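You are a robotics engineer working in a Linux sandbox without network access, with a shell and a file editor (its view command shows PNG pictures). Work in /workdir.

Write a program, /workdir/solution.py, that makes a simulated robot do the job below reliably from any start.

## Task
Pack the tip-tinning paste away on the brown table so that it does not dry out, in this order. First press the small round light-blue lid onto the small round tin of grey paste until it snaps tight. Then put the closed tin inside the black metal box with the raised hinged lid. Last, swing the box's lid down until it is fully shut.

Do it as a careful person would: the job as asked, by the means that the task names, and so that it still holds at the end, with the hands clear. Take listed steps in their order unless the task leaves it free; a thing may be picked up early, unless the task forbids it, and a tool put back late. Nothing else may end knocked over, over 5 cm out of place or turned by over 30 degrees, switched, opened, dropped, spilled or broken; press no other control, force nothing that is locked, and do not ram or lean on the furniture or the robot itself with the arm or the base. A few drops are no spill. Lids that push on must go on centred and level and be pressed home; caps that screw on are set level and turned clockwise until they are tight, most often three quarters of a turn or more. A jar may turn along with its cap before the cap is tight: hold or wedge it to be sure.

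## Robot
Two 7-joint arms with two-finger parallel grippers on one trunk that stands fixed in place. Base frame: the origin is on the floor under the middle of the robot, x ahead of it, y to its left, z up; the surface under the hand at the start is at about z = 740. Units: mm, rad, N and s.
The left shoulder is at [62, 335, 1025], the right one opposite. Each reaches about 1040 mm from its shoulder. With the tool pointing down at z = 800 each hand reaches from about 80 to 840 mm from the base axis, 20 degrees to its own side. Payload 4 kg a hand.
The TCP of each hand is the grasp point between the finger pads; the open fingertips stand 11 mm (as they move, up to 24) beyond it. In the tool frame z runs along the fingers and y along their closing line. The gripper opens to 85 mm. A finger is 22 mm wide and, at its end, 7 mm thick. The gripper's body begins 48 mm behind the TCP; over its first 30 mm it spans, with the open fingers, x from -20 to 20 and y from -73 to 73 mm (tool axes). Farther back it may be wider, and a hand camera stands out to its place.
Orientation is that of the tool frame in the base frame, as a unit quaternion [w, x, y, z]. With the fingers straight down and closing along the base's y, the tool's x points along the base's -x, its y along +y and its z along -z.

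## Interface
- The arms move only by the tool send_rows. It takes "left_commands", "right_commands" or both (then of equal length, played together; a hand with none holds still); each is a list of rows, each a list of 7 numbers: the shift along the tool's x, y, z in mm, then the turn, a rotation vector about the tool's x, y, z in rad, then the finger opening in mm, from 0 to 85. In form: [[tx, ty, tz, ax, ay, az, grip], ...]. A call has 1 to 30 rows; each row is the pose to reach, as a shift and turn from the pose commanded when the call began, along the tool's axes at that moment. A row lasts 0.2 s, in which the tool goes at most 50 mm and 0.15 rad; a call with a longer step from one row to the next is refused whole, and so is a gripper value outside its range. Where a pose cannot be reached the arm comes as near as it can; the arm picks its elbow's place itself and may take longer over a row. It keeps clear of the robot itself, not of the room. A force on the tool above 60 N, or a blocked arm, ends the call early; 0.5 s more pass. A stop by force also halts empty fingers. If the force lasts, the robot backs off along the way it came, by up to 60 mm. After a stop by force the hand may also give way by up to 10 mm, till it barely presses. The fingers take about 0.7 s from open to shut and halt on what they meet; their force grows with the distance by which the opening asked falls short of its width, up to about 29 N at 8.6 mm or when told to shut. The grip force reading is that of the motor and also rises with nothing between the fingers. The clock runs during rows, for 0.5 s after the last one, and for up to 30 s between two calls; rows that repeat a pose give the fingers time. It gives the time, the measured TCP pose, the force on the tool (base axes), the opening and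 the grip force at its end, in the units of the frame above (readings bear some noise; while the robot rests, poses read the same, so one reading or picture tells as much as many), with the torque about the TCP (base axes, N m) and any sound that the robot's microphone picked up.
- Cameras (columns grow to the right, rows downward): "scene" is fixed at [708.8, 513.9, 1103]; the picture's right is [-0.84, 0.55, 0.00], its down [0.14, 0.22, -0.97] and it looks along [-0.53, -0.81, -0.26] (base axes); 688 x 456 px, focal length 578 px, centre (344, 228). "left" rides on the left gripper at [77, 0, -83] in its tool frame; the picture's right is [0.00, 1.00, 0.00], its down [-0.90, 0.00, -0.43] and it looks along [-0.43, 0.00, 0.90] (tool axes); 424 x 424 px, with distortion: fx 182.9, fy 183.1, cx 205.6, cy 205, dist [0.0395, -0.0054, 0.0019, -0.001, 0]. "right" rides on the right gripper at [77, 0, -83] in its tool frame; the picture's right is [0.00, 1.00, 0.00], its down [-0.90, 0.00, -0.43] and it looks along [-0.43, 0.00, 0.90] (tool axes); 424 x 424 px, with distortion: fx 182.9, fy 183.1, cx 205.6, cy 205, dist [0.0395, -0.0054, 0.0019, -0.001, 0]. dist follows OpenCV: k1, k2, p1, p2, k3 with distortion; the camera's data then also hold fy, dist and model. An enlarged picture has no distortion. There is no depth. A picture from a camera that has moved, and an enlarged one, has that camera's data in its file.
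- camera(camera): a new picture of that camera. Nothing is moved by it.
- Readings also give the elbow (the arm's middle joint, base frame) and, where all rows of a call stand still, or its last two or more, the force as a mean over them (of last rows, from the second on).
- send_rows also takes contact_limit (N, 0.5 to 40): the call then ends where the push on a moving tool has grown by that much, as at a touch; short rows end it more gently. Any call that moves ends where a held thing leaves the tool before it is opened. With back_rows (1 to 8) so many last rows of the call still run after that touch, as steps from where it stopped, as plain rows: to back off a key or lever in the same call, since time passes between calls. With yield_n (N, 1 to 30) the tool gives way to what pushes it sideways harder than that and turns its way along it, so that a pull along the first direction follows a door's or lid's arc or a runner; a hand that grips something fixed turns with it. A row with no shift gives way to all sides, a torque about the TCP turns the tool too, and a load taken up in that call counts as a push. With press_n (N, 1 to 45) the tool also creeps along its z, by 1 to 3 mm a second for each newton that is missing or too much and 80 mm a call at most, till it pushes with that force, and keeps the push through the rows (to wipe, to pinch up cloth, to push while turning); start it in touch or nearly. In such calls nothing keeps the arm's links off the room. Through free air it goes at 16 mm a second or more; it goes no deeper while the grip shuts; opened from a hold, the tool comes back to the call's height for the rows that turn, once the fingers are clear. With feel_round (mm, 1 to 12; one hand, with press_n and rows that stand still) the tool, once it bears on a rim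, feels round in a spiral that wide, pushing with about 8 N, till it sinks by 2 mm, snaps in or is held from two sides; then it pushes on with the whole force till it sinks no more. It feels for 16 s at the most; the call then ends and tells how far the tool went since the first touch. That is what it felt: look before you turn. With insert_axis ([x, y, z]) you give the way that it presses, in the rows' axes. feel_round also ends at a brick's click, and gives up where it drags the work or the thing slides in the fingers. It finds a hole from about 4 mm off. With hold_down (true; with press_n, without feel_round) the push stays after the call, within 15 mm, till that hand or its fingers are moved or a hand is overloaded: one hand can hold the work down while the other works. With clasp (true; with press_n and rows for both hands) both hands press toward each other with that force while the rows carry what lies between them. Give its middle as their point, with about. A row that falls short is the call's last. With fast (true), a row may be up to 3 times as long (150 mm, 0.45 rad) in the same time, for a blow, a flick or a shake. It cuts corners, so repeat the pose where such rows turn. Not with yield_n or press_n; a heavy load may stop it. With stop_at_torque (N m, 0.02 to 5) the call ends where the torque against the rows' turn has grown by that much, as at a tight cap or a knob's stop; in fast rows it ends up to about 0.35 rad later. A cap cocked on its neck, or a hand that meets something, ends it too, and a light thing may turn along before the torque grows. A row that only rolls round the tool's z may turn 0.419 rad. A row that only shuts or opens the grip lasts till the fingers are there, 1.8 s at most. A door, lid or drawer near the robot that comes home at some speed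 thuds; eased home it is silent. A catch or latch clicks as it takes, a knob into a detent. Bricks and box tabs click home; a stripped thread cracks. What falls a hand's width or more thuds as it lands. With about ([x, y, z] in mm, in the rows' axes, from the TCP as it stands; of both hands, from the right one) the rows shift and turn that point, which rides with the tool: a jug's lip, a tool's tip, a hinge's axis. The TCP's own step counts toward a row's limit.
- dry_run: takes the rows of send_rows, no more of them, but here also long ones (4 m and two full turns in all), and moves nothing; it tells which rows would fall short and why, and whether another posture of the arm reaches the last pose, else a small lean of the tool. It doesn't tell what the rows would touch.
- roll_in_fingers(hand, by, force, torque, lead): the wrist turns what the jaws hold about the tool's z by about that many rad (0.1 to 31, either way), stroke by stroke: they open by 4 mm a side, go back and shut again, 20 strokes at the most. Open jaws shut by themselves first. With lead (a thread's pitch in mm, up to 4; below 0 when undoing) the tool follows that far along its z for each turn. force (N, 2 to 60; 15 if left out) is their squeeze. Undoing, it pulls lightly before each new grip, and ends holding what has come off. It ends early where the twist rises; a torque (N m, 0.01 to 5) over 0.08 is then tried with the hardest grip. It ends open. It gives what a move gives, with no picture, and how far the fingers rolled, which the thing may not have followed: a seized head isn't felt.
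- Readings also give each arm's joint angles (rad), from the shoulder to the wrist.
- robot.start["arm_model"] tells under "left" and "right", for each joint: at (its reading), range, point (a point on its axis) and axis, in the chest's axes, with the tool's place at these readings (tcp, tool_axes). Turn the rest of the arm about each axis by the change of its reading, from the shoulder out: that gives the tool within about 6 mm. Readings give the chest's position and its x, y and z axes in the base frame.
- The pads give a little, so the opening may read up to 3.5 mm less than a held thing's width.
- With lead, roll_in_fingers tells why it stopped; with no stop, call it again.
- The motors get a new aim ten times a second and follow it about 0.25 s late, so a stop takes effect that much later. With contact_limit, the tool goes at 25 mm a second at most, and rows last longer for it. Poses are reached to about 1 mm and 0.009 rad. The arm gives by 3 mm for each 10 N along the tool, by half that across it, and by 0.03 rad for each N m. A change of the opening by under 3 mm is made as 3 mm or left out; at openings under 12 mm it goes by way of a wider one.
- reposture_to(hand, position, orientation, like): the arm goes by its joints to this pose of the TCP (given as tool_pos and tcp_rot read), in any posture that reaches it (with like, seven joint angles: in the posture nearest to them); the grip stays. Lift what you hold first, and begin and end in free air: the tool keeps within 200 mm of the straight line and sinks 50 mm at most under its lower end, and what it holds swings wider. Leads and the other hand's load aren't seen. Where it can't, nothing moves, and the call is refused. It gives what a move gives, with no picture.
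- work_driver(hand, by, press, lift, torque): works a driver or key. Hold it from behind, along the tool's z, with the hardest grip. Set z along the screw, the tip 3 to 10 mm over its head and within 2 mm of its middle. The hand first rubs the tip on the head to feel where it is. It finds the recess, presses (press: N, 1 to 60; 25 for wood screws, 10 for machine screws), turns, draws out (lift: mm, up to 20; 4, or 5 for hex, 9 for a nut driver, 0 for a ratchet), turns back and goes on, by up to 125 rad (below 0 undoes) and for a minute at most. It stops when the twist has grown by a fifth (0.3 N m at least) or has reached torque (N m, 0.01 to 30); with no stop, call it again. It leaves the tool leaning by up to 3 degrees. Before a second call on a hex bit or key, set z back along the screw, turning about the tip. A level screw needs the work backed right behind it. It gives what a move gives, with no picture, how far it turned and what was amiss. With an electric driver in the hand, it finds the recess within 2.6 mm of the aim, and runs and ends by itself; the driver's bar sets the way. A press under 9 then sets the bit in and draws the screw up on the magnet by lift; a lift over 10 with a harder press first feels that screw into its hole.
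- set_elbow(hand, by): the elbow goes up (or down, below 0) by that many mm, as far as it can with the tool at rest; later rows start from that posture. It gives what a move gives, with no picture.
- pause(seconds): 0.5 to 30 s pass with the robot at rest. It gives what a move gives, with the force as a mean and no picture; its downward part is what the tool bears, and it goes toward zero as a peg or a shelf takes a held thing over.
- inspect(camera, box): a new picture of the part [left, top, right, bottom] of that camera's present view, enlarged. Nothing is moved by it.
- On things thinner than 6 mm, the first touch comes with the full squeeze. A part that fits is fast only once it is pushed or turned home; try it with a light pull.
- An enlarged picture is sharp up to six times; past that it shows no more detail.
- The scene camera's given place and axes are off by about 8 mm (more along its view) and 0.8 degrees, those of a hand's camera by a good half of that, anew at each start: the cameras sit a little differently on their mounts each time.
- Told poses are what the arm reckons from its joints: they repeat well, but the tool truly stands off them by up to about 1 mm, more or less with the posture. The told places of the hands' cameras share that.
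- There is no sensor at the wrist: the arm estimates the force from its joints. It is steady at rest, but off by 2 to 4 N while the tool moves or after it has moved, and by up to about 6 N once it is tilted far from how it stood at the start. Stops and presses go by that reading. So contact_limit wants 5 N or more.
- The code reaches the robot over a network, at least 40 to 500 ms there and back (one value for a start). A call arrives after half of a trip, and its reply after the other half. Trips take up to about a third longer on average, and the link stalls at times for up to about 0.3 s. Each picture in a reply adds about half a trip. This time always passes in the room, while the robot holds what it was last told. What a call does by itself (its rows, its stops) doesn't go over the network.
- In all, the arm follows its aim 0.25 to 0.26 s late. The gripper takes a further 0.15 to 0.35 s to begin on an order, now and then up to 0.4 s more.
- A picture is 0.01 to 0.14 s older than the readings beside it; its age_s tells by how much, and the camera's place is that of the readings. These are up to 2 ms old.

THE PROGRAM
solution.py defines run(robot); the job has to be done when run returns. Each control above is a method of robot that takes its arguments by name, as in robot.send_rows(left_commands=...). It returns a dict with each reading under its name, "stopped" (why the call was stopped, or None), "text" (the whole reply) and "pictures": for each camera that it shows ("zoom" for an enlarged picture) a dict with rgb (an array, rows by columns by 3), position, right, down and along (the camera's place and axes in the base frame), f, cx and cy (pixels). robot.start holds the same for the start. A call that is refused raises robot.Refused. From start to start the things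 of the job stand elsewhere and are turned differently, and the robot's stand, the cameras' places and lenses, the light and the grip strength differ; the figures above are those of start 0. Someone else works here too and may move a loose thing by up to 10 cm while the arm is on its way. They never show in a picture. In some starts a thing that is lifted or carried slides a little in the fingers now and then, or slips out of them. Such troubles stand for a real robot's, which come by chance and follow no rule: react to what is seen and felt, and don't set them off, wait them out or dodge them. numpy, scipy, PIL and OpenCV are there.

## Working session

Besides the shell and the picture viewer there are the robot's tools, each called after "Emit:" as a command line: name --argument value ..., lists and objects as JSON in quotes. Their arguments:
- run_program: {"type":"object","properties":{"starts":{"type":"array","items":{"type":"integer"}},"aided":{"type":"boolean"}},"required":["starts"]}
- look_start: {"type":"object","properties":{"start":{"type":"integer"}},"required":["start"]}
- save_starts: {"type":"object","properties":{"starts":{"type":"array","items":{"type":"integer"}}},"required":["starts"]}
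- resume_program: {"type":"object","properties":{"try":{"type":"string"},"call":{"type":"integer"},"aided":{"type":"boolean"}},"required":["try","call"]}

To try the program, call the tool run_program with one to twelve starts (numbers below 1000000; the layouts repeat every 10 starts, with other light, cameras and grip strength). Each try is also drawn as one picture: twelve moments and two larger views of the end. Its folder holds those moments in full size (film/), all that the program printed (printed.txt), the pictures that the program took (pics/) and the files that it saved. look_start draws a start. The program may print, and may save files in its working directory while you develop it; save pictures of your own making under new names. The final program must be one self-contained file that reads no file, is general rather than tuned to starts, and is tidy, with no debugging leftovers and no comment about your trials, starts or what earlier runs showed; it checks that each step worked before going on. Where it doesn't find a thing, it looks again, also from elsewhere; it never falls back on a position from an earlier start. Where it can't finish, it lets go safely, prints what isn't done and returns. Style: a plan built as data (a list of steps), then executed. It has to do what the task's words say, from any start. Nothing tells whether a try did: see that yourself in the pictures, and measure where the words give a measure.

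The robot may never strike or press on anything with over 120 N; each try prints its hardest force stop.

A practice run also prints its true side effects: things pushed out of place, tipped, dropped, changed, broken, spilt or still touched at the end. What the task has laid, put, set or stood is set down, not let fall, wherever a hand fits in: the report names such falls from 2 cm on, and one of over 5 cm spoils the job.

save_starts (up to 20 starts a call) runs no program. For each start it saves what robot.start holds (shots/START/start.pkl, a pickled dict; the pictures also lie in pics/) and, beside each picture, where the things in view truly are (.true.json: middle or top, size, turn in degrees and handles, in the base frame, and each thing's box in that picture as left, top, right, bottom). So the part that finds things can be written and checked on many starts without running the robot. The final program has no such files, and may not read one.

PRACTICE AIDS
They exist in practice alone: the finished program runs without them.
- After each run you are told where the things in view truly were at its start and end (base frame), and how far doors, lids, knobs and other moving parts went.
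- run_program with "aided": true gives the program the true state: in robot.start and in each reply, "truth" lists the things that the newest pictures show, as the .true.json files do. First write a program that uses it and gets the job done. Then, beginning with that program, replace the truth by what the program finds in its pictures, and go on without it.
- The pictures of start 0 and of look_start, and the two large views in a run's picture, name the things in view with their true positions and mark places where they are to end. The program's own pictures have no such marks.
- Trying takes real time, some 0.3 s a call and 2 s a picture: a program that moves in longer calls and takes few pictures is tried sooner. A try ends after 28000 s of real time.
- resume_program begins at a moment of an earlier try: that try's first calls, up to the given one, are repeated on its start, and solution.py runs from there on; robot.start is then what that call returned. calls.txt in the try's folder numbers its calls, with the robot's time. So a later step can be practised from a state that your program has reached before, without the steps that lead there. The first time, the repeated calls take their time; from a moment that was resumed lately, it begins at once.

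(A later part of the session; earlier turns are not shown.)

View /workdir/v/m0.png

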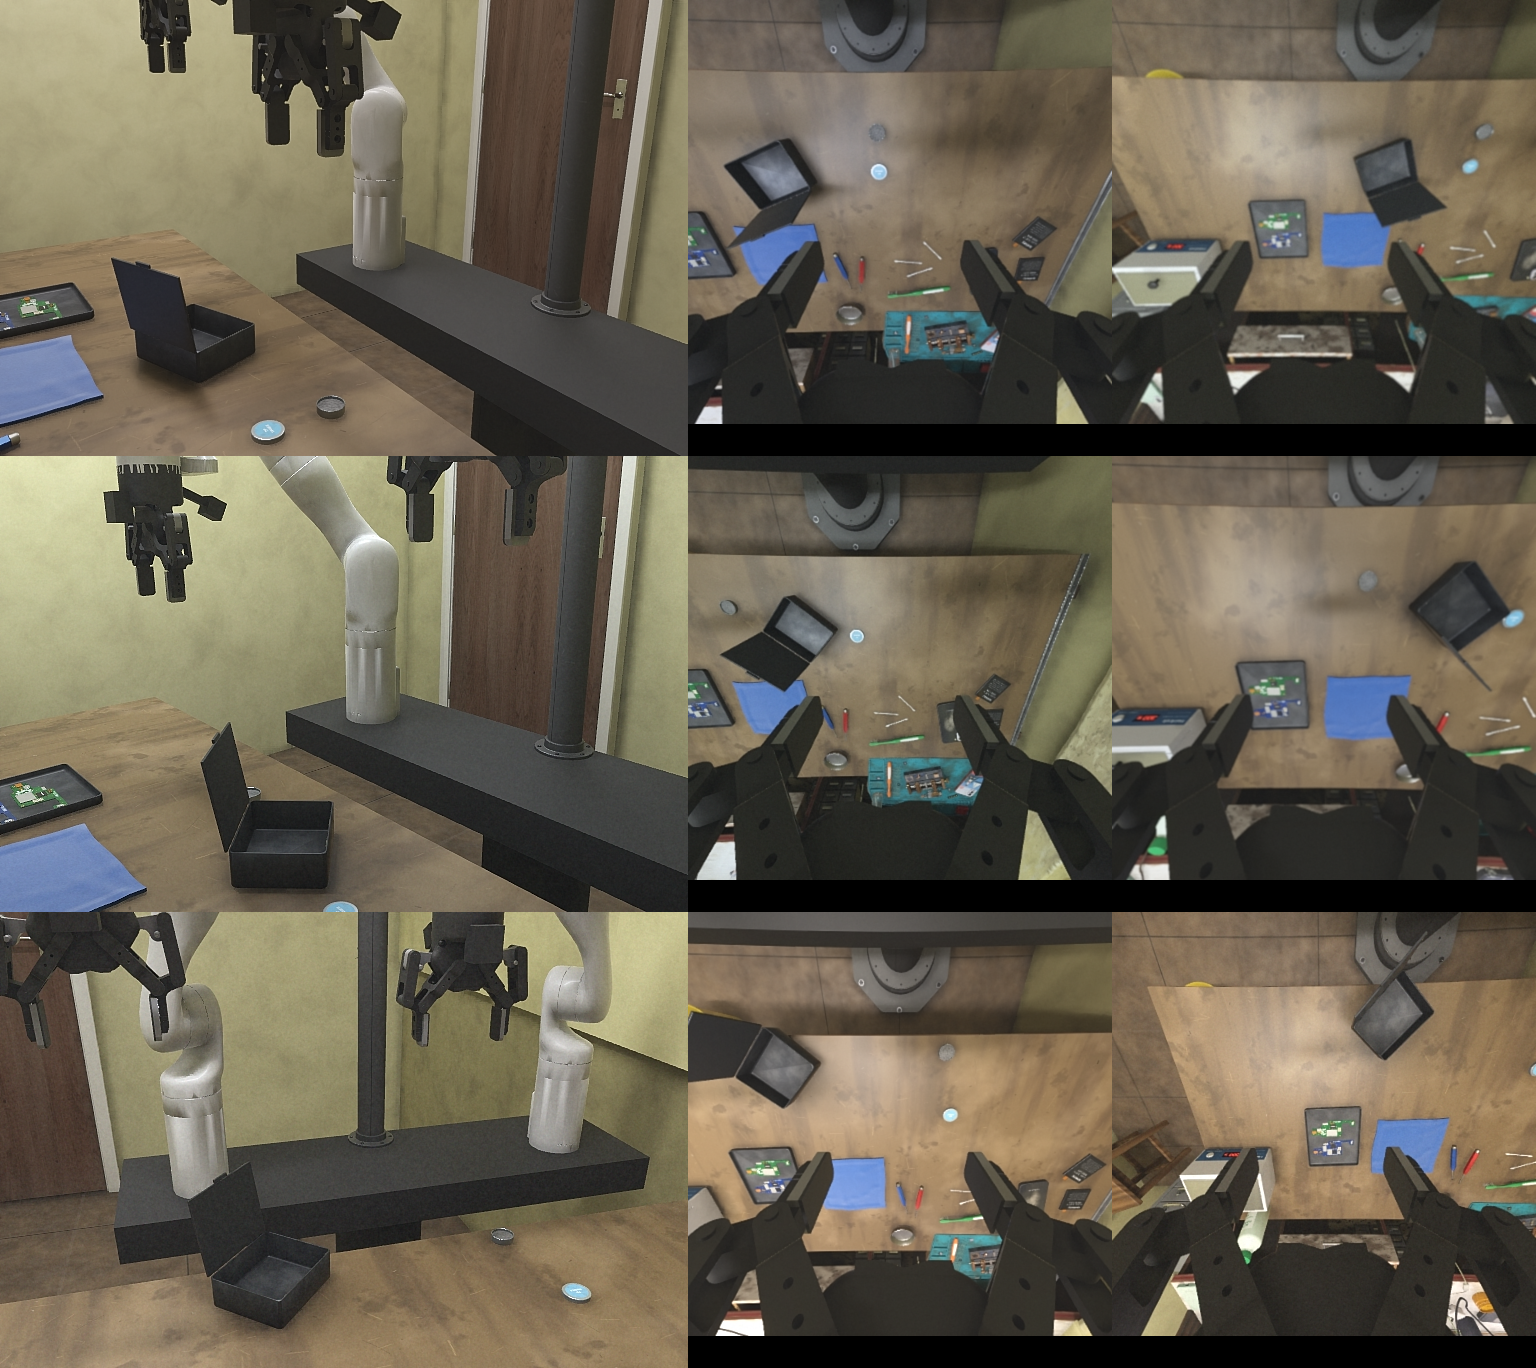

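View /workdir/v/m1.png

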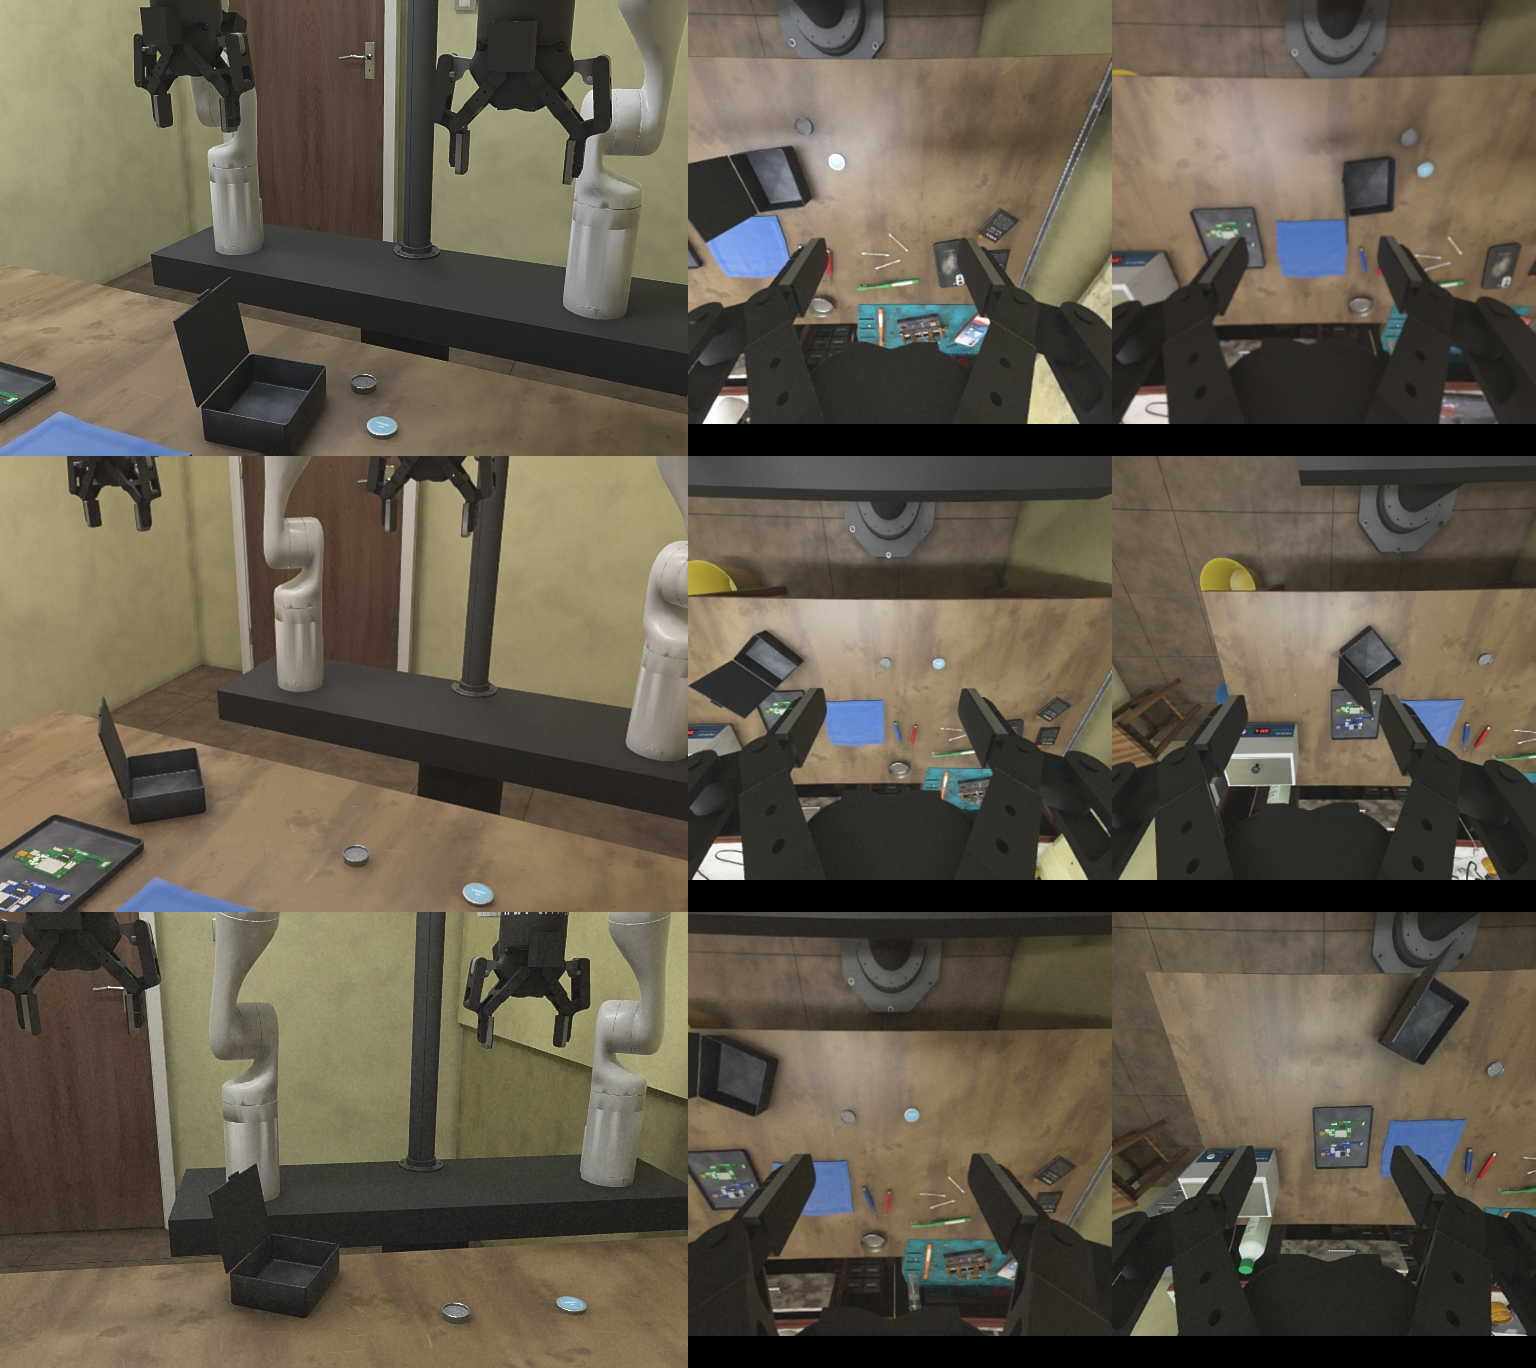

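View /workdir/v/m2.png

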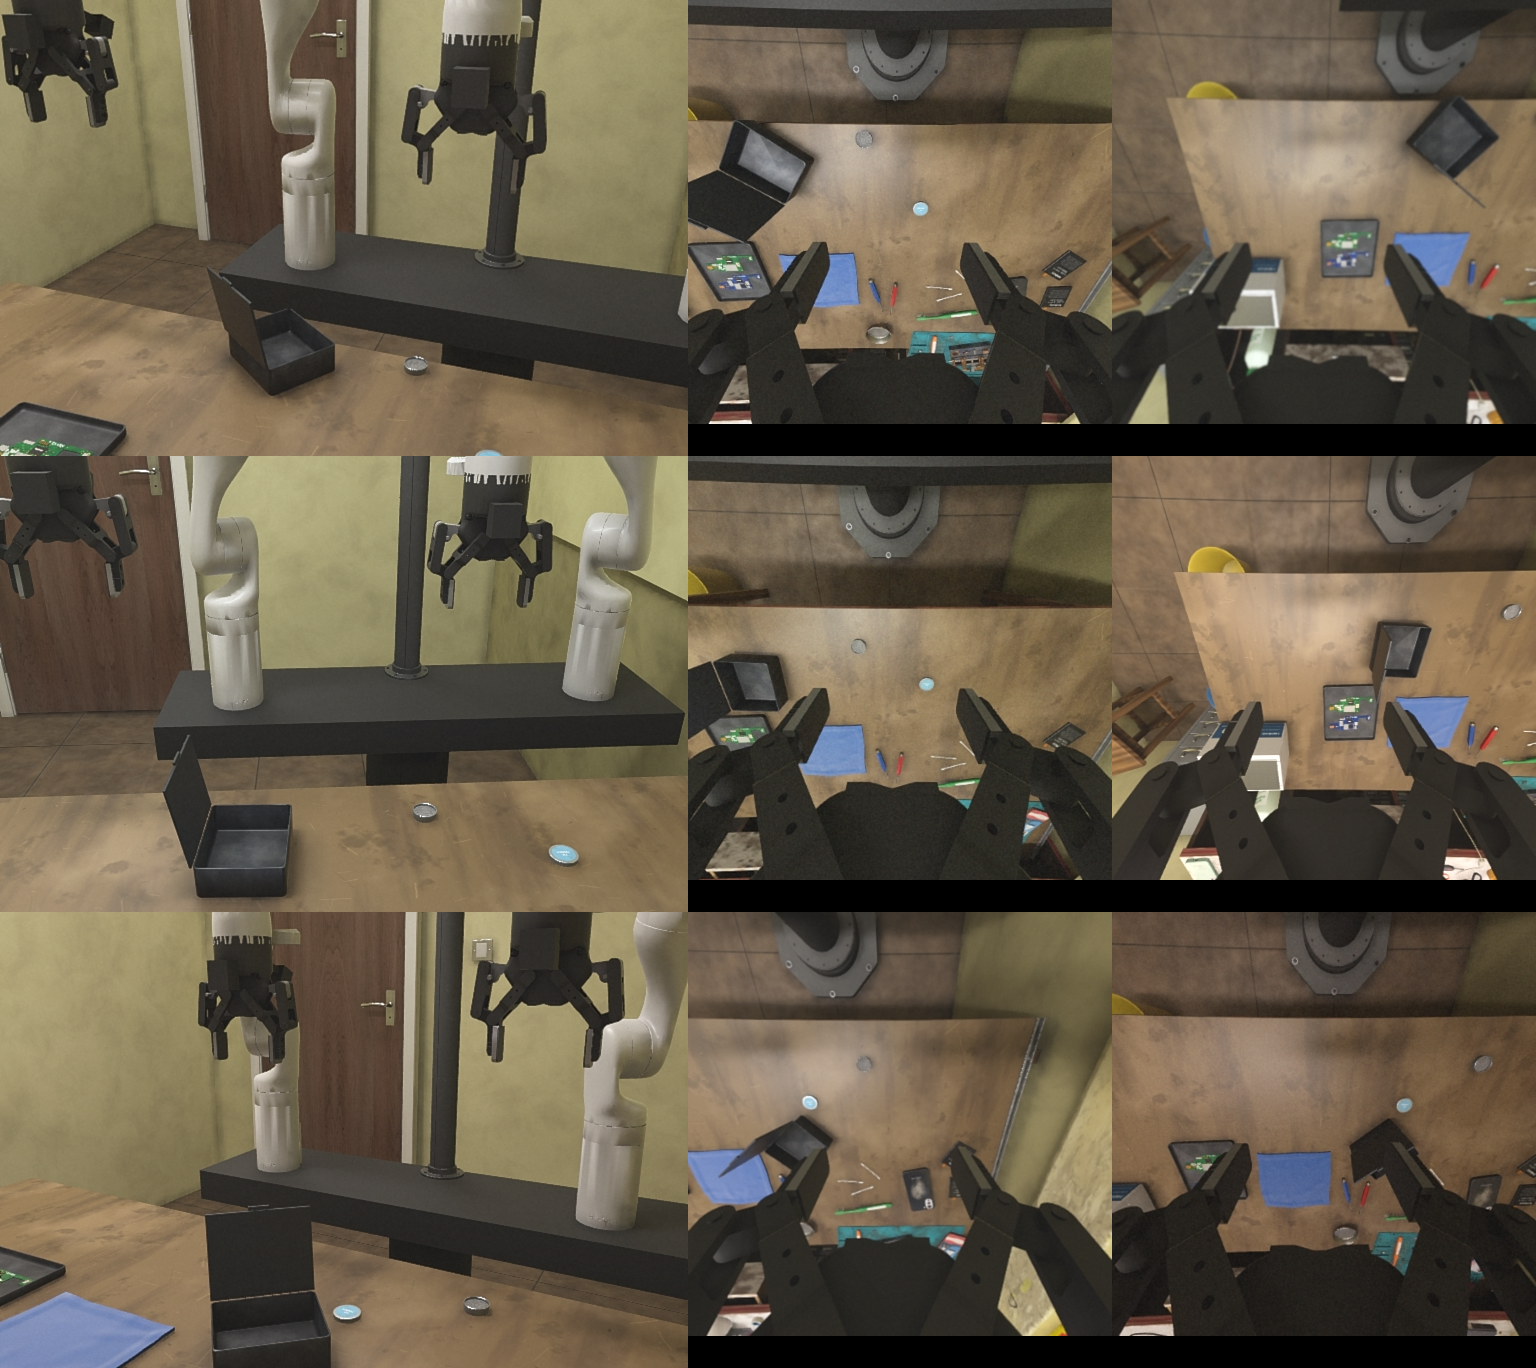

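View /workdir/v/m3.png

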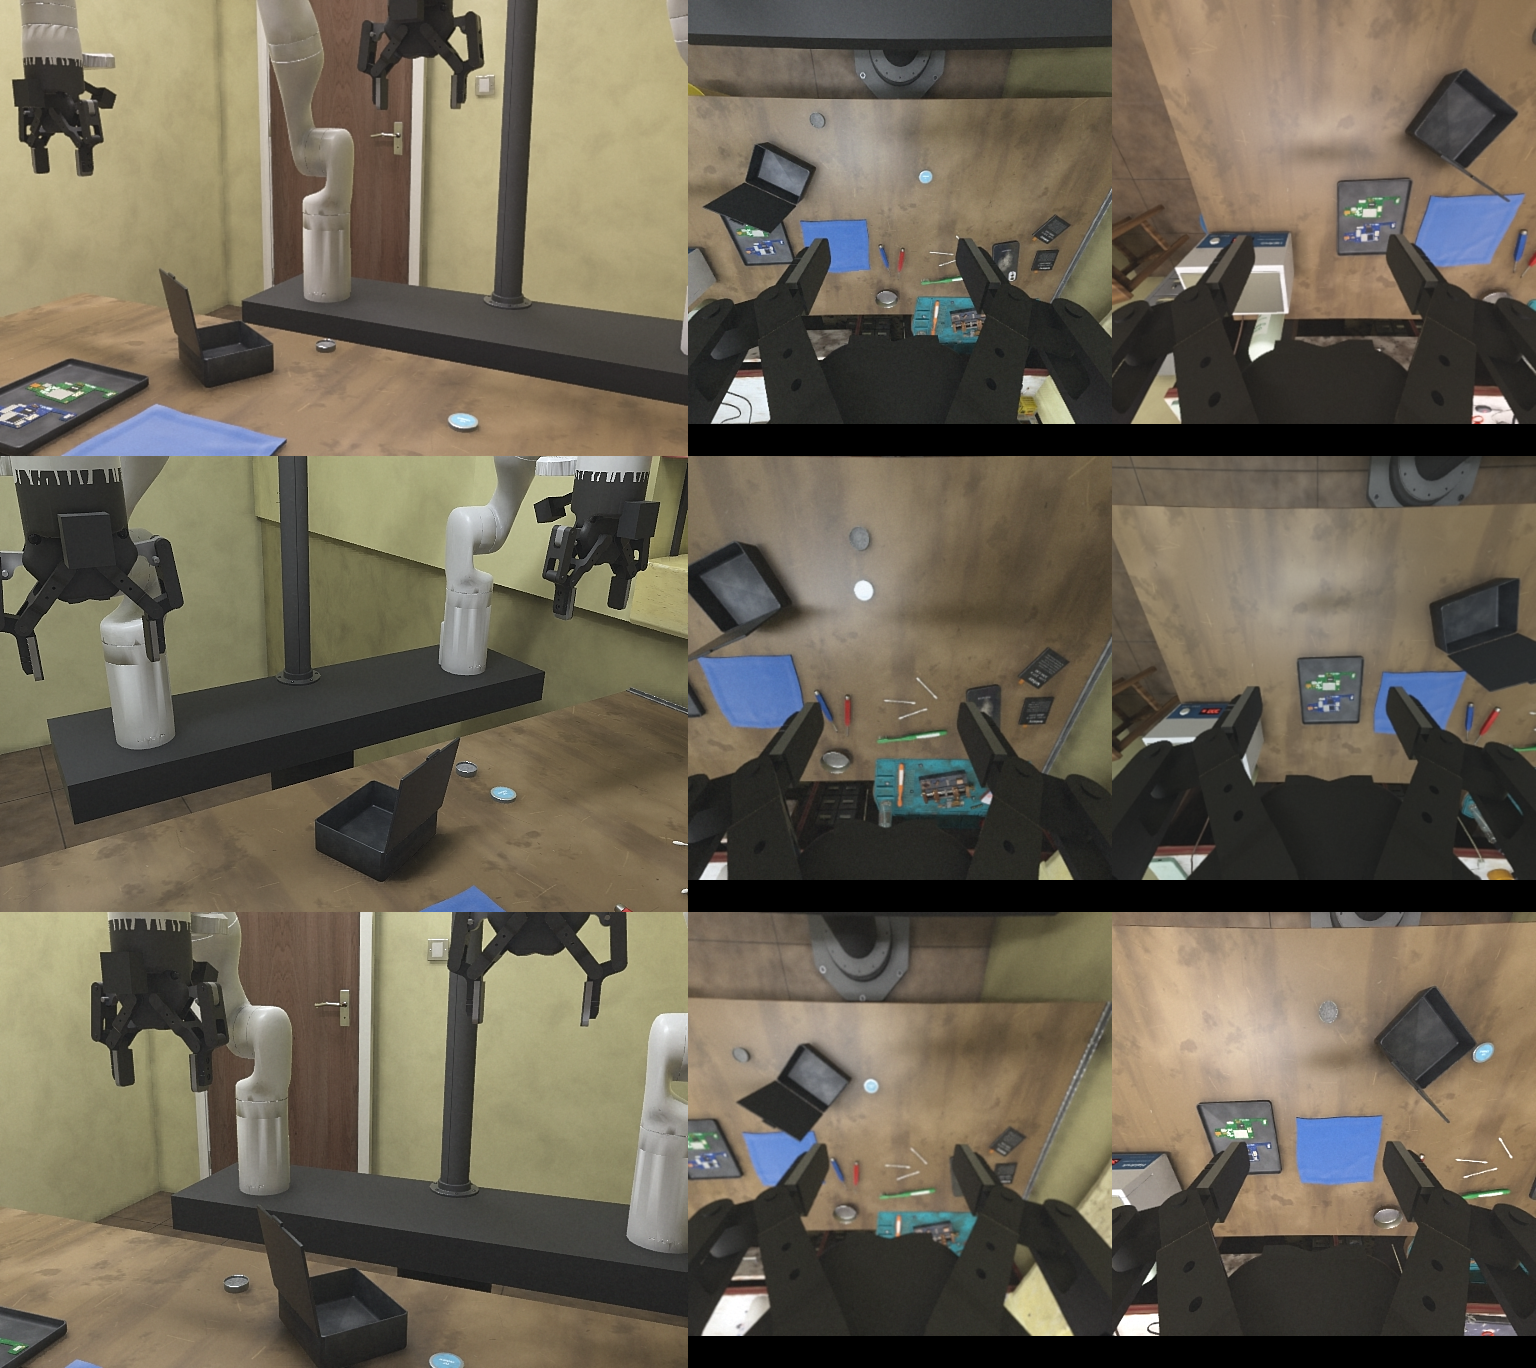

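```bash
cd /workdir; cat > base.py <<'E'
import numpy as np, cv2, time, pickle
from scipy.spatial.transform import Rotation as Rot

def quatR(q): return Rot.from_quat([q[1],q[2],q[3],q[0]]).as_matrix()
def downR(yaw):
    # yaw: direction of tool x (camera side)
    c,s=np.cos(yaw),np.sin(yaw)
    return np.array([[c,s,0],[s,-c,0],[0,0,-1.]])
class B:
    def __init__(s,robot):
        s.r=robot; s.last=dict(robot.start); s.grip={'left':85.,'right':85.}; s.n=0
    def upd(s,r,tag='',h=None):
        s.last.update(r); s.n+=1
        if h:
            print(f"[{s.n}] {tag} t={r.get('t')} p={r.get(h+'_tool_pos')} F={r.get(h+'_ft_force')} M={r.get(h+'_moment')} w={r.get(h+'_gripper_width')} g={r.get(h+'_grasp_force')} stop={r.get('stopped')} pics={list(r.get('pictures',{}))}", {k:v for k,v in r.items() if 'sound' in k or 'heard' in k})
        return r
    def pose(s,h): return np.array(s.last[h+'_tool_pos'],float),quatR(s.last[h+'_tcp_rot'])
    def rows(s,h,ways,grip=None,step=40,rstep=0.14,hold=0):
        p0,R0=s.pose(h); p,R=p0,R0; out=[]
        g=s.grip[h] if grip is None else grip
        for q,Q in ways:
            q=np.array(q,float); Q=R if Q is None else Q
            rv=Rot.from_matrix(R.T@Q).as_rotvec()
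            n=max(1,int(np.ceil(max(np.linalg.norm(q-p)/step,np.linalg.norm(rv)/rstep))))
            for i in range(1,n+1):
                pp=p+(q-p)*i/n; RR=R@Rot.from_rotvec(rv*i/n).as_matrix()
                out.append([*map(float,R0.T@(pp-p0)),*map(float,Rot.from_matrix(R0.T@RR).as_rotvec()),float(g)])
            p,R=q,Q
        return out+[out[-1]]*hold
    def go(s,h,p,R=None,grip=None,step=40,hold=0,tag='go',**k):
        rows=s.rows(h,[(p,R)],grip,step,hold=hold)
        if grip is not None: s.grip[h]=grip
        return s.upd(s.r.send_rows(**{h+'_commands':rows},**k),tag,h)
    def path(s,h,ways,grip=None,step=40,hold=0,tag='path',**k):
        rows=s.rows(h,ways,grip,step,hold=hold)
        if grip is not None: s.grip[h]=grip
        return s.upd(s.r.send_rows(**{h+'_commands':rows},**k),tag,h)
    def still(s,h,n=1,grip=None,tag='still',**k):
        if grip is not None: s.grip[h]=grip
        return s.upd(s.r.send_rows(**{h+'_commands':[[0,0,0,0,0,0,float(s.grip[h])]]*n},**k),tag,h)
    def truth(s,name):
        for t in s.last.get('truth',[]):
            if t['name']==name: return t
def proj(pic,P):
    d=np.asarray(P,float)-pic['position']; z=d@pic['along']; x=d@pic['right']/z; y=d@pic['down']/z
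    if 'dist' in pic:
        k1,k2,p1,p2,k3=pic['dist']; r=x*x+y*y; f=1+k1*r+k2*r*r+k3*r**3
        x,y=x*f+2*p1*x*y+p2*(r+2*x*x),y*f+p1*(r+2*y*y)+2*p2*x*y
    return np.stack([pic['f']*x+pic['cx'],pic.get('fy',pic['f'])*y+pic['cy']],-1)
def zoom(b,h,P,half=36):
    pic=b.last['pictures'][h] if h in b.last['pictures'] else b.upd(b.r.camera(camera=h))['pictures'][h]
    u=proj(pic,P)
    box=[int(u[0]-half),int(u[1]-half),int(u[0]+half),int(u[1]+half)]
    r=b.r.inspect(camera=h,box=box)
    return r,box
E
cat > ex1.py <<'E'
def run(robot):
    b=B(robot); h='left'
    print(robot.start['truth'])
    lid=np.array(b.truth('tip tinner lid')['centre']); tin=np.array(b.truth('tip tinner tin')['centre'])
    R=downR(np.pi)
    t0=time.time()
    r=b.go(h,[lid[0],lid[1],860],R); print(time.time()-t0); print(r['text']); print(list(r))
    t0=time.time()
    z,box=zoom(b,h,lid);print(time.time()-t0); print(box,z['text'],list(z),{k:(v if k!='rgb' else v.shape) for k,v in z['pictures']['zoom'].items()})
    z=robot.inspect(camera=h,box=[0,0,424,300]); print({k:(v if k!='rgb' else v.shape) for k,v in z['pictures']['zoom'].items()})
    z=robot.inspect(camera=h,box=[100,50,300,250]); print({k:(v if k!='rgb' else v.shape) for k,v in z['pictures']['zoom'].items()})
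    z,box=zoom(b,h,tin)
    r=robot.camera(camera='scene'); print(r['text'],list(r))
    r=robot.dry_run(left_commands=[[0,0,0,0,0,1.5,85],[0,0,0,0,0,3,85]]); print(r)
    r=robot.dry_run(left_commands=[[0,0,0,0,0,-1.5,85],[0,0,0,0,0,-3,85],[0,0,0,0,0,-4.5,85]]); print(r)
    r=robot.dry_run(left_commands=[[0,-600,0,0,0,0,85]]); print(r)
    # fingertip heights
    spot=np.array([450,170.])
    for g in (85,60,48,42,35,20,0):
        b.go(h,[*spot,775],R,grip=g,hold=3)
        r=b.go(h,[*spot,745],R,step=2,contact_limit=6,tag=f'touch {g}')
        if g==85: print(r['text'])
        b.upd(robot.pause(seconds=0.5),'pause',h)
    b.go(h,[*spot,800],R)
    for yaw in (np.pi*1.25,np.pi*1.5,np.pi*1.75):
        r=b.go(h,[*spot,900],downR(yaw)); print(r['left_joint angles'])
        robot.camera(camera='scene')
E
cat base.py ex1.py > solution.py
```

```text
(no output)
```

Emit:
run_program --starts '[0]' --aided true

```text
start 0: the program ran to its end; ended at 44 s after 38 calls; force stops 0; side effects: none; picture: runs/002_start0/film.png
truly, at the start (base frame, mm): tip tinner tin middle [404.0, 49.0, 745.0], turned -148.0 degrees; stencil tin middle [481.0, -155.0, 761.0], turned -68.0 degrees; stencil tin lid middle [537.0, -132.0, 831.0], turned to 100.0 degrees (shut 0.0, open 110.0); tip tinner lid middle [480.0, 50.0, 743.0], turned -90.0 degrees; cotton swab middle [688.0, 179.0, 742.0], turned -138.0 degrees; cotton swab middle [726.0, 118.0, 742.0], turned -96.0 degrees; phone mainboard middle [635.0, -416.0, 746.0], turned -89.0 degrees; cross precision screwdriver middle [771.0, -10.0, 746.0], turned -6.0 degrees; flat precision screwdriver middle [756.0, -56.0, 746.0], turned 14.0 degrees; board tray middle [665.0, -415.0, 747.0], turned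 -88.0 degrees; cotton swab middle [762.0, 150.0, 742.0], turned -66.0 degrees
truly, at the end (base frame, mm): tip tinner tin middle [404.0, 49.0, 745.0], turned -148.0 degrees; stencil tin middle [481.0, -155.0, 761.0], turned -68.0 degrees; stencil tin lid middle [537.0, -132.0, 831.0], turned to 100.0 degrees (shut 0.0, open 110.0); tip tinner lid middle [480.0, 50.0, 743.0], turned -90.0 degrees; cotton swab middle [688.0, 179.0, 742.0], turned -138.0 degrees; cotton swab middle [726.0, 118.0, 742.0], turned -96.0 degrees; cotton swab middle [762.0, 150.0, 742.0], turned -66.0 degrees; higher capacity phone battery middle [638.0, 420.0, 742.0], turned -121.0 degrees; mobile phone middle [760.0, 320.0, 746.0], turned -78.0 degrees; cross precision screwdriver middle [771.0, -10.0, 746.0], turned -6.0 degrees; flat precision screwdriver middle [756.0, -56.0, 746.0], turned 14.0 degrees; toothbrush middle [830.0, 150.0, 748.0], turned -82.0 degrees; phone mainboard middle [635.0, -416.0, 746.0], turned -89.0 degrees; board tray middle [665.0, -415.0, 747.0], turned -88.0 degrees
truly, parts that move: stencil tin lid turns from 0 (shut) to 110 (open) degrees: 100 at the start, 100 to 100 on the way, 100 at the end
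uch 42 t=22.1 p=[450.1, 170.3, 762.4] F=[1.4, -1.9, 0.3] M=[0.23, 0.19, 0.05] w=42.4 g=0.0 stop=stopped in row 8 (left hand): the force on the tool changed by as much as was asked; the commanded pose now lies on the row's line, as far along as the tool got pics=[] {}
[14] pause t=23.2 p=[450.2, 170.3, 762.4] F=[1.3, -1.9, 0.4] M=[0.25, 0.22, 0.05] w=42.4 g=0.2 stop=None pics=[] {}
[15] go t=24.6 p=[450.1, 170.1, 774.1] F=[-0.5, -1.1, -0.2] M=[0.11, -0.07, 0.12] w=35.2 g=0.0 stop=None pics=[] {}
[16] touch 35 t=26.7 p=[449.9, 170.2, 763.2] F=[1.4, 0.0, 1.3] M=[0.0, 0.05, 0.19] w=35.2 g=0.0 stop=stopped in row 8 (left hand): the force on the tool changed by as much as was asked; the commanded pose now lies on the row's line, as far along as the tool got pics=[] {}
[17] pause t=27.7 p=[449.9, 170.2, 763.2] F=[1.2, 0.0, 1.0] M=[-0.02, 0.04, 0.16] w=35.2 g=0.0 stop=None pics=[] {}
[18] go t=29.1 p=[450.0, 169.9, 775.3] F=[0.5, 0.1, -0.4] M=[0.04, -0.09, 0.06] w=20.4 g=0.0 stop=None pics=[] {}
[19] touch 20 t=31.5 p=[449.4, 169.6, 764.1] F=[0.6, -1.3, 0.6] M=[0.23, 0.07, 0.03] w=20.4 g=0.1 stop=stopped in row 9 (left hand): the force on the tool changed by as much as was asked; the commanded pose now lies on the row's line, as far along as the tool got pics=[] {}
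[20] pause t=32.5 p=[449.7, 169.6, 764.1] F=[0.9, -1.2, 0.0] M=[0.23, 0.08, 0.06] w=20.4 g=0.1 stop=None pics=[] {}
[21] go t=33.9 p=[450.6, 170.2, 775.2] F=[0.8, -1.0, 0.8] M=[0.21, 0.04, 0.05] w=0.0 g=20.7 stop=None pics=[] {}
[22] touch 0 t=36.2 p=[450.6, 170.2, 764.0] F=[0.9, -1.3, 1.1] M=[0.28, 0.14, 0.0] w=0.0 g=21.1 stop=stopped in row 9 (left hand): the force on the tool changed by as much as was asked; the commanded pose now lies on the row's line, as far along as the tool got pics=[] {}
[23] pause t=37.3 p=[450.7, 170.2, 764.0] F=[1.1, -1.3, 0.9] M=[0.25, 0.15, -0.01] w=0.0 g=20.9 stop=None pics=[] {}
[24] go t=38.2 p=[449.9, 170.3, 800.0] F=[1.1, 0.5, -0.8] M=[0.04, 0.1, 0.04] w=0.0 g=21.2 stop=None pics=[] {}
[25] go t=40.0 p=[449.3, 169.5, 899.9] F=[1.7, -0.1, 0.2] M=[0.01, 0.25, 0.01] w=0.0 g=20.6 stop=None pics=[] {}
[0.223, 0.447, -0.227, 1.812, 0.124, 0.895, 1.857]
[26] go t=41.8 p=[451.1, 170.1, 900.4] F=[-0.4, 0.6, 0.7] M=[0.07, -0.17, -0.03] w=0.0 g=21.4 stop=None pics=[] {}
[0.372, 0.436, -0.014, 1.81, 0.002, 0.897, 1.178]
[27] go t=43.7 p=[449.7, 169.6, 899.4] F=[1.8, 0.7, -0.2] M=[0.0, 0.18, -0.03] w=0.0 g=20.9 stop=None pics=[] {}
[0.508, 0.435, 0.166, 1.82, -0.091, 0.895, 0.49]
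```

```bash
cd /workdir; ls -R runs/002_start0; cut -c1-900 runs/002_start0/printed.txt | tail -n +2 | head -90; cat runs/002_start0/calls.txt | head -20
```

```text
runs/002_start0:
calls.txt
film
film.png
pics
printed.txt
solution.py

runs/002_start0/film:
00_0s.png
01_2s.png
02_8s.png
03_13s.png
04_19s.png
05_25s.png
06_31s.png
07_37s.png
08_40s.png
09_42s.png
10_44s.png
11_44s.png

runs/002_start0/pics:
000_left.json
000_left.png
000_right.json
000_right.png
000_scene.json
000_scene.png
002_left.json
002_left.png
003_zoom.json
003_zoom.png
004_zoom.json
004_zoom.png
005_zoom.json
005_zoom.png
006_zoom.json
006_zoom.png
007_scene.json
007_scene.png
040_scene.json
040_scene.png
042_scene.json
042_scene.png
044_scene.json
044_scene.png
[1] go t=1.6 p=[480.6, 50.0, 860.0] F=[1.3, -0.4, -0.1] M=[0.16, 0.1, -0.02] w=85.2 g=0.0 stop=None pics=[] {}
1.2653648853302002
t: 1.6
left_tool_pos: [480.6, 50.0, 860.0]
left_tcp_rot: [0.0, 0.001, 1.0, 0.0]
left_ft_force: [1.3, -0.4, -0.1]
left_moment: [0.16, 0.1, -0.02]
left_gripper_width: 85.2
left_grasp_force: 0.0
left_joint angles: [0.379, 0.682, -0.339, 1.56, 0.262, 0.944, 2.342]
left_elbow: [307.0, 238.1, 1353.0]
right_tool_pos: [448.0, -308.9, 1104.7]
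right_tcp_rot: [0.001, 0.0, 1.0, 0.0]
right_ft_force: [0.9, 0.4, 1.2]
right_moment: [-0.01, 0.14, 0.02]
right_gripper_width: 85.2
right_grasp_force: 0.1
right_joint angles: [-0.831, 0.545, -1.503, 1.445, 0.546, 1.642, 2.525]
right_elbow: [195.0, -495.0, 1388.0]
left joints allow a turn about the tool's z of: [1.396, -6.283]
chest position: [0.1, -0.1, 1024.7]
chest axes: [[1.0, 0.0, 0.0], [0.0, 1.0, 0.0], [0.0, 0.0, 1.0]]
['stopped', 'text', 't', 'left_tool_pos', 'left_tcp_rot', 'left_ft_force', 'left_moment', 'left_gripper_width', 'left_grasp_force', 'left_joint angles', 'left_elbow', 'right_tool_pos', 'right_tcp_rot', 'right_ft_force', 'right_moment', 'right_gripper_width', 'right_grasp_force', 'right_joint angles', 'right_elbow', "left joints allow a turn about the tool's z of", 'chest position', 'chest axes', 'truth', 'pictures']
1.092073678970337
[168, 154, 240, 226] 5.90 times; it has an f, cx and cy of its own ['stopped', 'text', '5.90 times; it has an f, cx and cy of its own', 'truth', 'pictures'] {'position': array([404.2,  51.3, 942.2]), 'right': array([0.0022, 1.    , 0.    ]), 'down': array([ 0.9033, -0.002 ,  0.429 ]), 'along': array([ 4.290e-01, -9.000e-04, -9.033e-01]), 'f': 1079.6, 'cx': 221.1, 'cy': 300.2, 'age_s': 0.027, 'rgb': (424, 424, 3)}
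{'position': array([404.3,  51.2, 942.2]), 'right': array([ 1.8e-03,  1.0e+00, -5.0e-04]), 'down': array([ 0.903 , -0.0014,  0.4295]), 'along': array([ 0.4295, -0.0012, -0.903 ]), 'f': 190.5, 'cx': 205.2, 'cy': 221.1, 'age_s': 0.041, 'rgb': (424, 424, 3)}
{'position': array([404.2,  51.2, 942.2]), 'right': array([ 1.9e-03,  1.0e+00, -6.0e-04]), 'down': array([ 0.9029, -0.0015,  0.4297]), 'along': array([ 0.4298, -0.0013, -0.9029]), 'f': 392.8, 'cx': 223.1, 'cy': 326.8, 'age_s': 0.018, 'rgb': (424, 424, 3)}
taken ['stopped', 'text', 'taken', 'truth', 'pictures']
{'stopped': None, 'text': 'left hand would fall short: row 2 (row 2: joint 6, 7 at its end (1 is at the shoulder); short by 1.0 mm and 1.501 rad; another posture of the arm reaches the last pose)', 'left hand would fall short': 'row 2 (row 2: joint 6, 7 at its end (1 is at the shoulder); short by 1.0 mm and 1.501 rad; another posture of the arm reaches the last pose)', 'truth': [{'name': 'tip tinner tin', 'centre': [404.0, 49.0, 745.0], 'size': [31.0, 31.0, 10.0], 'yaw': -148.0, 'tilt': 0, 'foot_top_z': [740.0, 749.0]}, {'name': 'stencil tin', 'centre': [481.0, -155.0, 761.0], 'size': [120.0, 100.0, 42.0], 'yaw': -68.0, 'tilt': 0, 'foot_top_z': [740.0, 781.0]}, {'name': 'stencil tin lid', 'centre': [537.0, -132.0, 831.0], 'handles': [[545.0, -129.0, 883.0]], 'moves': 'turns', 'axis': [-0.38, 0.93, 0.0], 'pivot': [527.0, -136.0, 782.0], 'now': 100.0, 'shut_open': [0.0, 110.0]}, {'name': '
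{'stopped': None, 'text': 'every row is in reach', 'every row is in reach': '', 'truth': [{'name': 'tip tinner tin', 'centre': [404.0, 49.0, 745.0], 'size': [31.0, 31.0, 10.0], 'yaw': -148.0, 'tilt': 0, 'foot_top_z': [740.0, 749.0]}, {'name': 'stencil tin', 'centre': [481.0, -155.0, 761.0], 'size': [120.0, 100.0, 42.0], 'yaw': -68.0, 'tilt': 0, 'foot_top_z': [740.0, 781.0]}, {'name': 'stencil tin lid', 'centre': [537.0, -132.0, 831.0], 'handles': [[545.0, -129.0, 883.0]], 'moves': 'turns', 'axis': [-0.38, 0.93, 0.0], 'pivot': [527.0, -136.0, 782.0], 'now': 100.0, 'shut_open': [0.0, 110.0]}, {'name': 'tip tinner lid', 'centre': [480.0, 50.0, 743.0], 'size': [36.0, 35.0, 6.0], 'yaw': -90.0, 'tilt': 0, 'foot_top_z': [740.0, 746.0]}, {'name': 'cotton swab', 'centre': [688.0, 179.0, 742.0], 'size': [74.0, 4.0, 4.0], 'yaw': -138.0, 'tilt': 15, 'foot_top_z': [739.0, 745.0]}, {'name': 'cotton sw
{'stopped': None, 'text': 'left hand would fall short: row 1 (row 1: the arm would meet the other arm; short by 364.0 mm and 0.0 rad; no clear posture reaches the last pose from here)', 'left hand would fall short': 'row 1 (row 1: the arm would meet the other arm; short by 364.0 mm and 0.0 rad; no clear posture reaches the last pose from here)', 'truth': [{'name': 'tip tinner tin', 'centre': [404.0, 49.0, 745.0], 'size': [31.0, 31.0, 10.0], 'yaw': -148.0, 'tilt': 0, 'foot_top_z': [740.0, 749.0]}, {'name': 'stencil tin', 'centre': [481.0, -155.0, 761.0], 'size': [120.0, 100.0, 42.0], 'yaw': -68.0, 'tilt': 0, 'foot_top_z': [740.0, 781.0]}, {'name': 'stencil tin lid', 'centre': [537.0, -132.0, 831.0], 'handles': [[545.0, -129.0, 883.0]], 'moves': 'turns', 'axis': [-0.38, 0.93, 0.0], 'pivot': [527.0, -136.0, 782.0], 'now': 100.0, 'shut_open': [0.0, 110.0]}, {'name': 'tip tinner lid', 'centre
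[3] go t=4.3 p=[449.5, 169.5, 774.9] F=[0.3, -0.1, -0.6] M=[0.16, -0.08, 0.08] w=85.2 g=0.1 stop=None pics=[] {}
[4] touch 85 t=7.6 p=[450.1, 170.2, 750.9] F=[1.5, 1.1, -1.0] M=[-0.07, 0.11, 0.19] w=85.2 g=0.0 stop=stopped in row 14 (left hand): the force on the tool changed by as much as was asked; the commanded pose now lies on the row's line, as far along as the tool got pics=[] {}
t: 7.6
left_tool_pos: [450.1, 170.2, 750.9]
left_tcp_rot: [0.0, 0.0, 1.0, 0.0]
left_ft_force: [1.5, 1.1, -1.0]
left_moment: [-0.07, 0.11, 0.19]
left_gripper_width: 85.2
left_grasp_force: 0.0
left_joint angles: [0.209, 0.745, -0.255, 1.939, 0.365, 0.501, 2.419]
left_elbow: [339.1, 275.9, 1334.9]
right_tool_pos: [448.0, -308.8, 1104.7]
right_tcp_rot: [0.001, 0.0, 1.0, 0.0]
right_ft_force: [0.9, 1.0, 1.2]
right_moment: [-0.1, 0.18, 0.02]
right_gripper_width: 85.2
right_grasp_force: 0.1
right_joint angles: [-0.831, 0.545, -1.503, 1.445, 0.546, 1.642, 2.525]
right_elbow: [195.0, -495.0, 1388.0]
left joints allow a turn about the tool's z of: [1.396, -6.283]
chest position: [0.1, -0.1, 1024.7]
chest axes: [[1.0, 0.0, 0.0], [0.0, 1.0, 0.0], [0.0, 0.0, 1.0]]
stopped in row 14 (left hand): the force on the tool changed by as much as was asked; the commanded pose now lies on the row's line, as far along as the tool got
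[5] pause t=8.7 p=[450.1, 170.2, 751.0] F=[1.3, 1.1, -1.2] M=[-0.07, 0.09, 0.19] w=85.2 g=0.2 stop=None pics=[] {}
[6] go t=10.1 p=[449.4, 170.4, 774.6] F=[1.3, -1.0, -1.8] M=[0.1, 0.09, 0.13] w=60.4 g=0.1 stop=None pics=[] {}
[7] touch 60 t=12.7 p=[449.9, 169.5, 758.8] F=[1.0, -0.1, 0.7] M=[0.01, 0.08, 0.14] w=60.4 g=0.1 stop=stopped in row 10 (left hand): the force on the tool changed by as much as was asked; the commanded pose now lies on the row's line, as far along as the tool got pics=[] {}
[8] pause t=13.7 p=[450.1, 169.5, 758.8] F=[1.2, -0.2, 0.3] M=[0.01, 0.13, 0.14] w=60.4 g=0.2 stop=None pics=[] {}
[9] go t=15.1 p=[449.9, 170.6, 775.2] F=[0.8, 0.4, -0.8] M=[-0.06, -0.01, -0.04] w=48.4 g=0.0 stop=None pics=[] {}
[10] touch 48 t=17.5 p=[449.8, 169.8, 761.4] F=[-0.7, 0.6, 0.4] M=[-0.03, -0.17, 0.01] w=48.4 g=0.0 stop=stopped in row 9 (left hand): the force on the tool changed by as much as was asked; the commanded pose now lies on the row's line, as far along as the tool got pics=[] {}
[11] pause t=18.6 p=[449.9, 169.7, 761.4] F=[-0.6, 0.4, 0.0] M=[-0.03, -0.17, 0.01] w=48.4 g=0.1 stop=None pics=[] {}
[12] go t=19.9 p=[449.9, 170.5, 774.8] F=[0.6, 0.8, -1.1] M=[-0.11, 0.06, 0.08] w=42.4 g=0.1 stop=None pics=[] {}
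[13] touch 42 t=22.1 p=[450.1, 170.3, 762.4] F=[1.4, -1.9, 0.3] M=[0.23, 0.19, 0.05] w=42.4 g=0.0 stop=stopped in row 8 (left hand): the force on the tool changed by as much as was asked; the commanded pose now lies on the row's line, as far along as the tool got pics=[] {}
[14] pause t=23.2 p=[450.2, 170.3, 762.4] F=[1.3, -1.9, 0.4] M=[0.25, 0.22, 0.05] w=42.4 g=0.2 stop=None pics=[] {}
[15] go t=24.6 p=[450.1, 170.1, 774.1] F=[-0.5, -1.1, -0.2] M=[0.11, -0.07, 0.12] w=35.2 g=0.0 stop=None pics=[] {}
[16] touch 35 t=26.7 p=[449.9, 170.2, 763.2] F=[1.4, 0.0, 1.3] M=[0.0, 0.05, 0.19] w=35.2 g=0.0 stop=stopped in row 8 (left hand): the force on the tool changed by as much as was asked; the commanded pose now lies on the row's line, as far along as the tool got pics=[] {}
[17] pause t=27.7 p=[449.9, 170.2, 763.2] F=[1.2, 0.0, 1.0] M=[-0.02, 0.04, 0.16] w=35.2 g=0.0 stop=None pics=[] {}
[18] go t=29.1 p=[450.0, 169.9, 775.3] F=[0.5, 0.1, -0.4] M=[0.04, -0.09, 0.06] w=20.4 g=0.0 stop=None pics=[] {}
[19] touch 20 t=31.5 p=[449.4, 169.6, 764.1] F=[0.6, -1.3, 0.6] M=[0.23, 0.07, 0.03] w=20.4 g=0.1 stop=stopped in row 9 (left hand): the force on the tool changed by as much as was asked; the commanded pose now lies on the row's line, as far along as the tool got pics=[] {}
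[20] pause t=32.5 p=[449.7, 169.6, 764.1] F=[0.9, -1.2, 0.0] M=[0.23, 0.08, 0.06] w=20.4 g=0.1 stop=None pics=[] {}
[21] go t=33.9 p=[450.6, 170.2, 775.2] F=[0.8, -1.0, 0.8] M=[0.21, 0.04, 0.05] w=0.0 g=20.7 stop=None pics=[] {}
[22] touch 0 t=36.2 p=[450.6, 170.2, 764.0] F=[0.9, -1.3, 1.1] M=[0.28, 0.14, 0.0] w=0.0 g=21.1 stop=stopped in row 9 (left hand): the force on the tool changed by as much as was asked; the commanded pose now lies on the row's line, as far along as the tool got pics=[] {}
[23] pause t=37.3 p=[450.7, 170.2, 764.0] F=[1.1, -1.3, 0.9] M=[0.25, 0.15, -0.01] w=0.0 g=20.9 stop=None pics=[] {}
[24] go t=38.2 p=[449.9, 170.3, 800.0] F=[1.1, 0.5, -0.8] M=[0.04, 0.1, 0.04] w=0.0 g=21.2 stop=None pics=[] {}
[25] go t=40.0 p=[449.3, 169.5, 899.9] F=[1.7, -0.1, 0.2] M=[0.01, 0.25, 0.01] w=0.0 g=20.6 stop=None pics=[] {}
[0.223, 0.447, -0.227, 1.812, 0.124, 0.895, 1.857]
[26] go t=41.8 p=[451.1, 170.1, 900.4] F=[-0.4, 0.6, 0.7] M=[0.07, -0.17, -0.03] w=0.0 g=21.4 stop=None pics=[] {}
[0.372, 0.436, -0.014, 1.81, 0.002, 0.897, 1.178]
[27] go t=43.7 p=[449.7, 169.6, 899.4] F=[1.8, 0.7, -0.2] M=[0.0, 0.18, -0.03] w=0.0 g=20.9 stop=None pics=[] {}
[0.508, 0.435, 0.166, 1.82, -0.091, 0.895, 0.49]
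1 1.6 s send_rows
2 1.6 s camera
3 1.7 s inspect
4 1.8 s inspect
5 1.9 s inspect
6 2.0 s inspect
7 2.1 s camera
8 2.2 s dry_run
9 2.3 s dry_run
10 2.3 s dry_run
11 4.3 s send_rows
12 7.6 s send_rows
13 8.7 s pause
14 10.1 s send_rows
15 12.7 s send_rows
16 13.7 s pause
17 15.1 s send_rows
18 17.5 s send_rows
19 18.6 s pause
20 19.9 s send_rows
```

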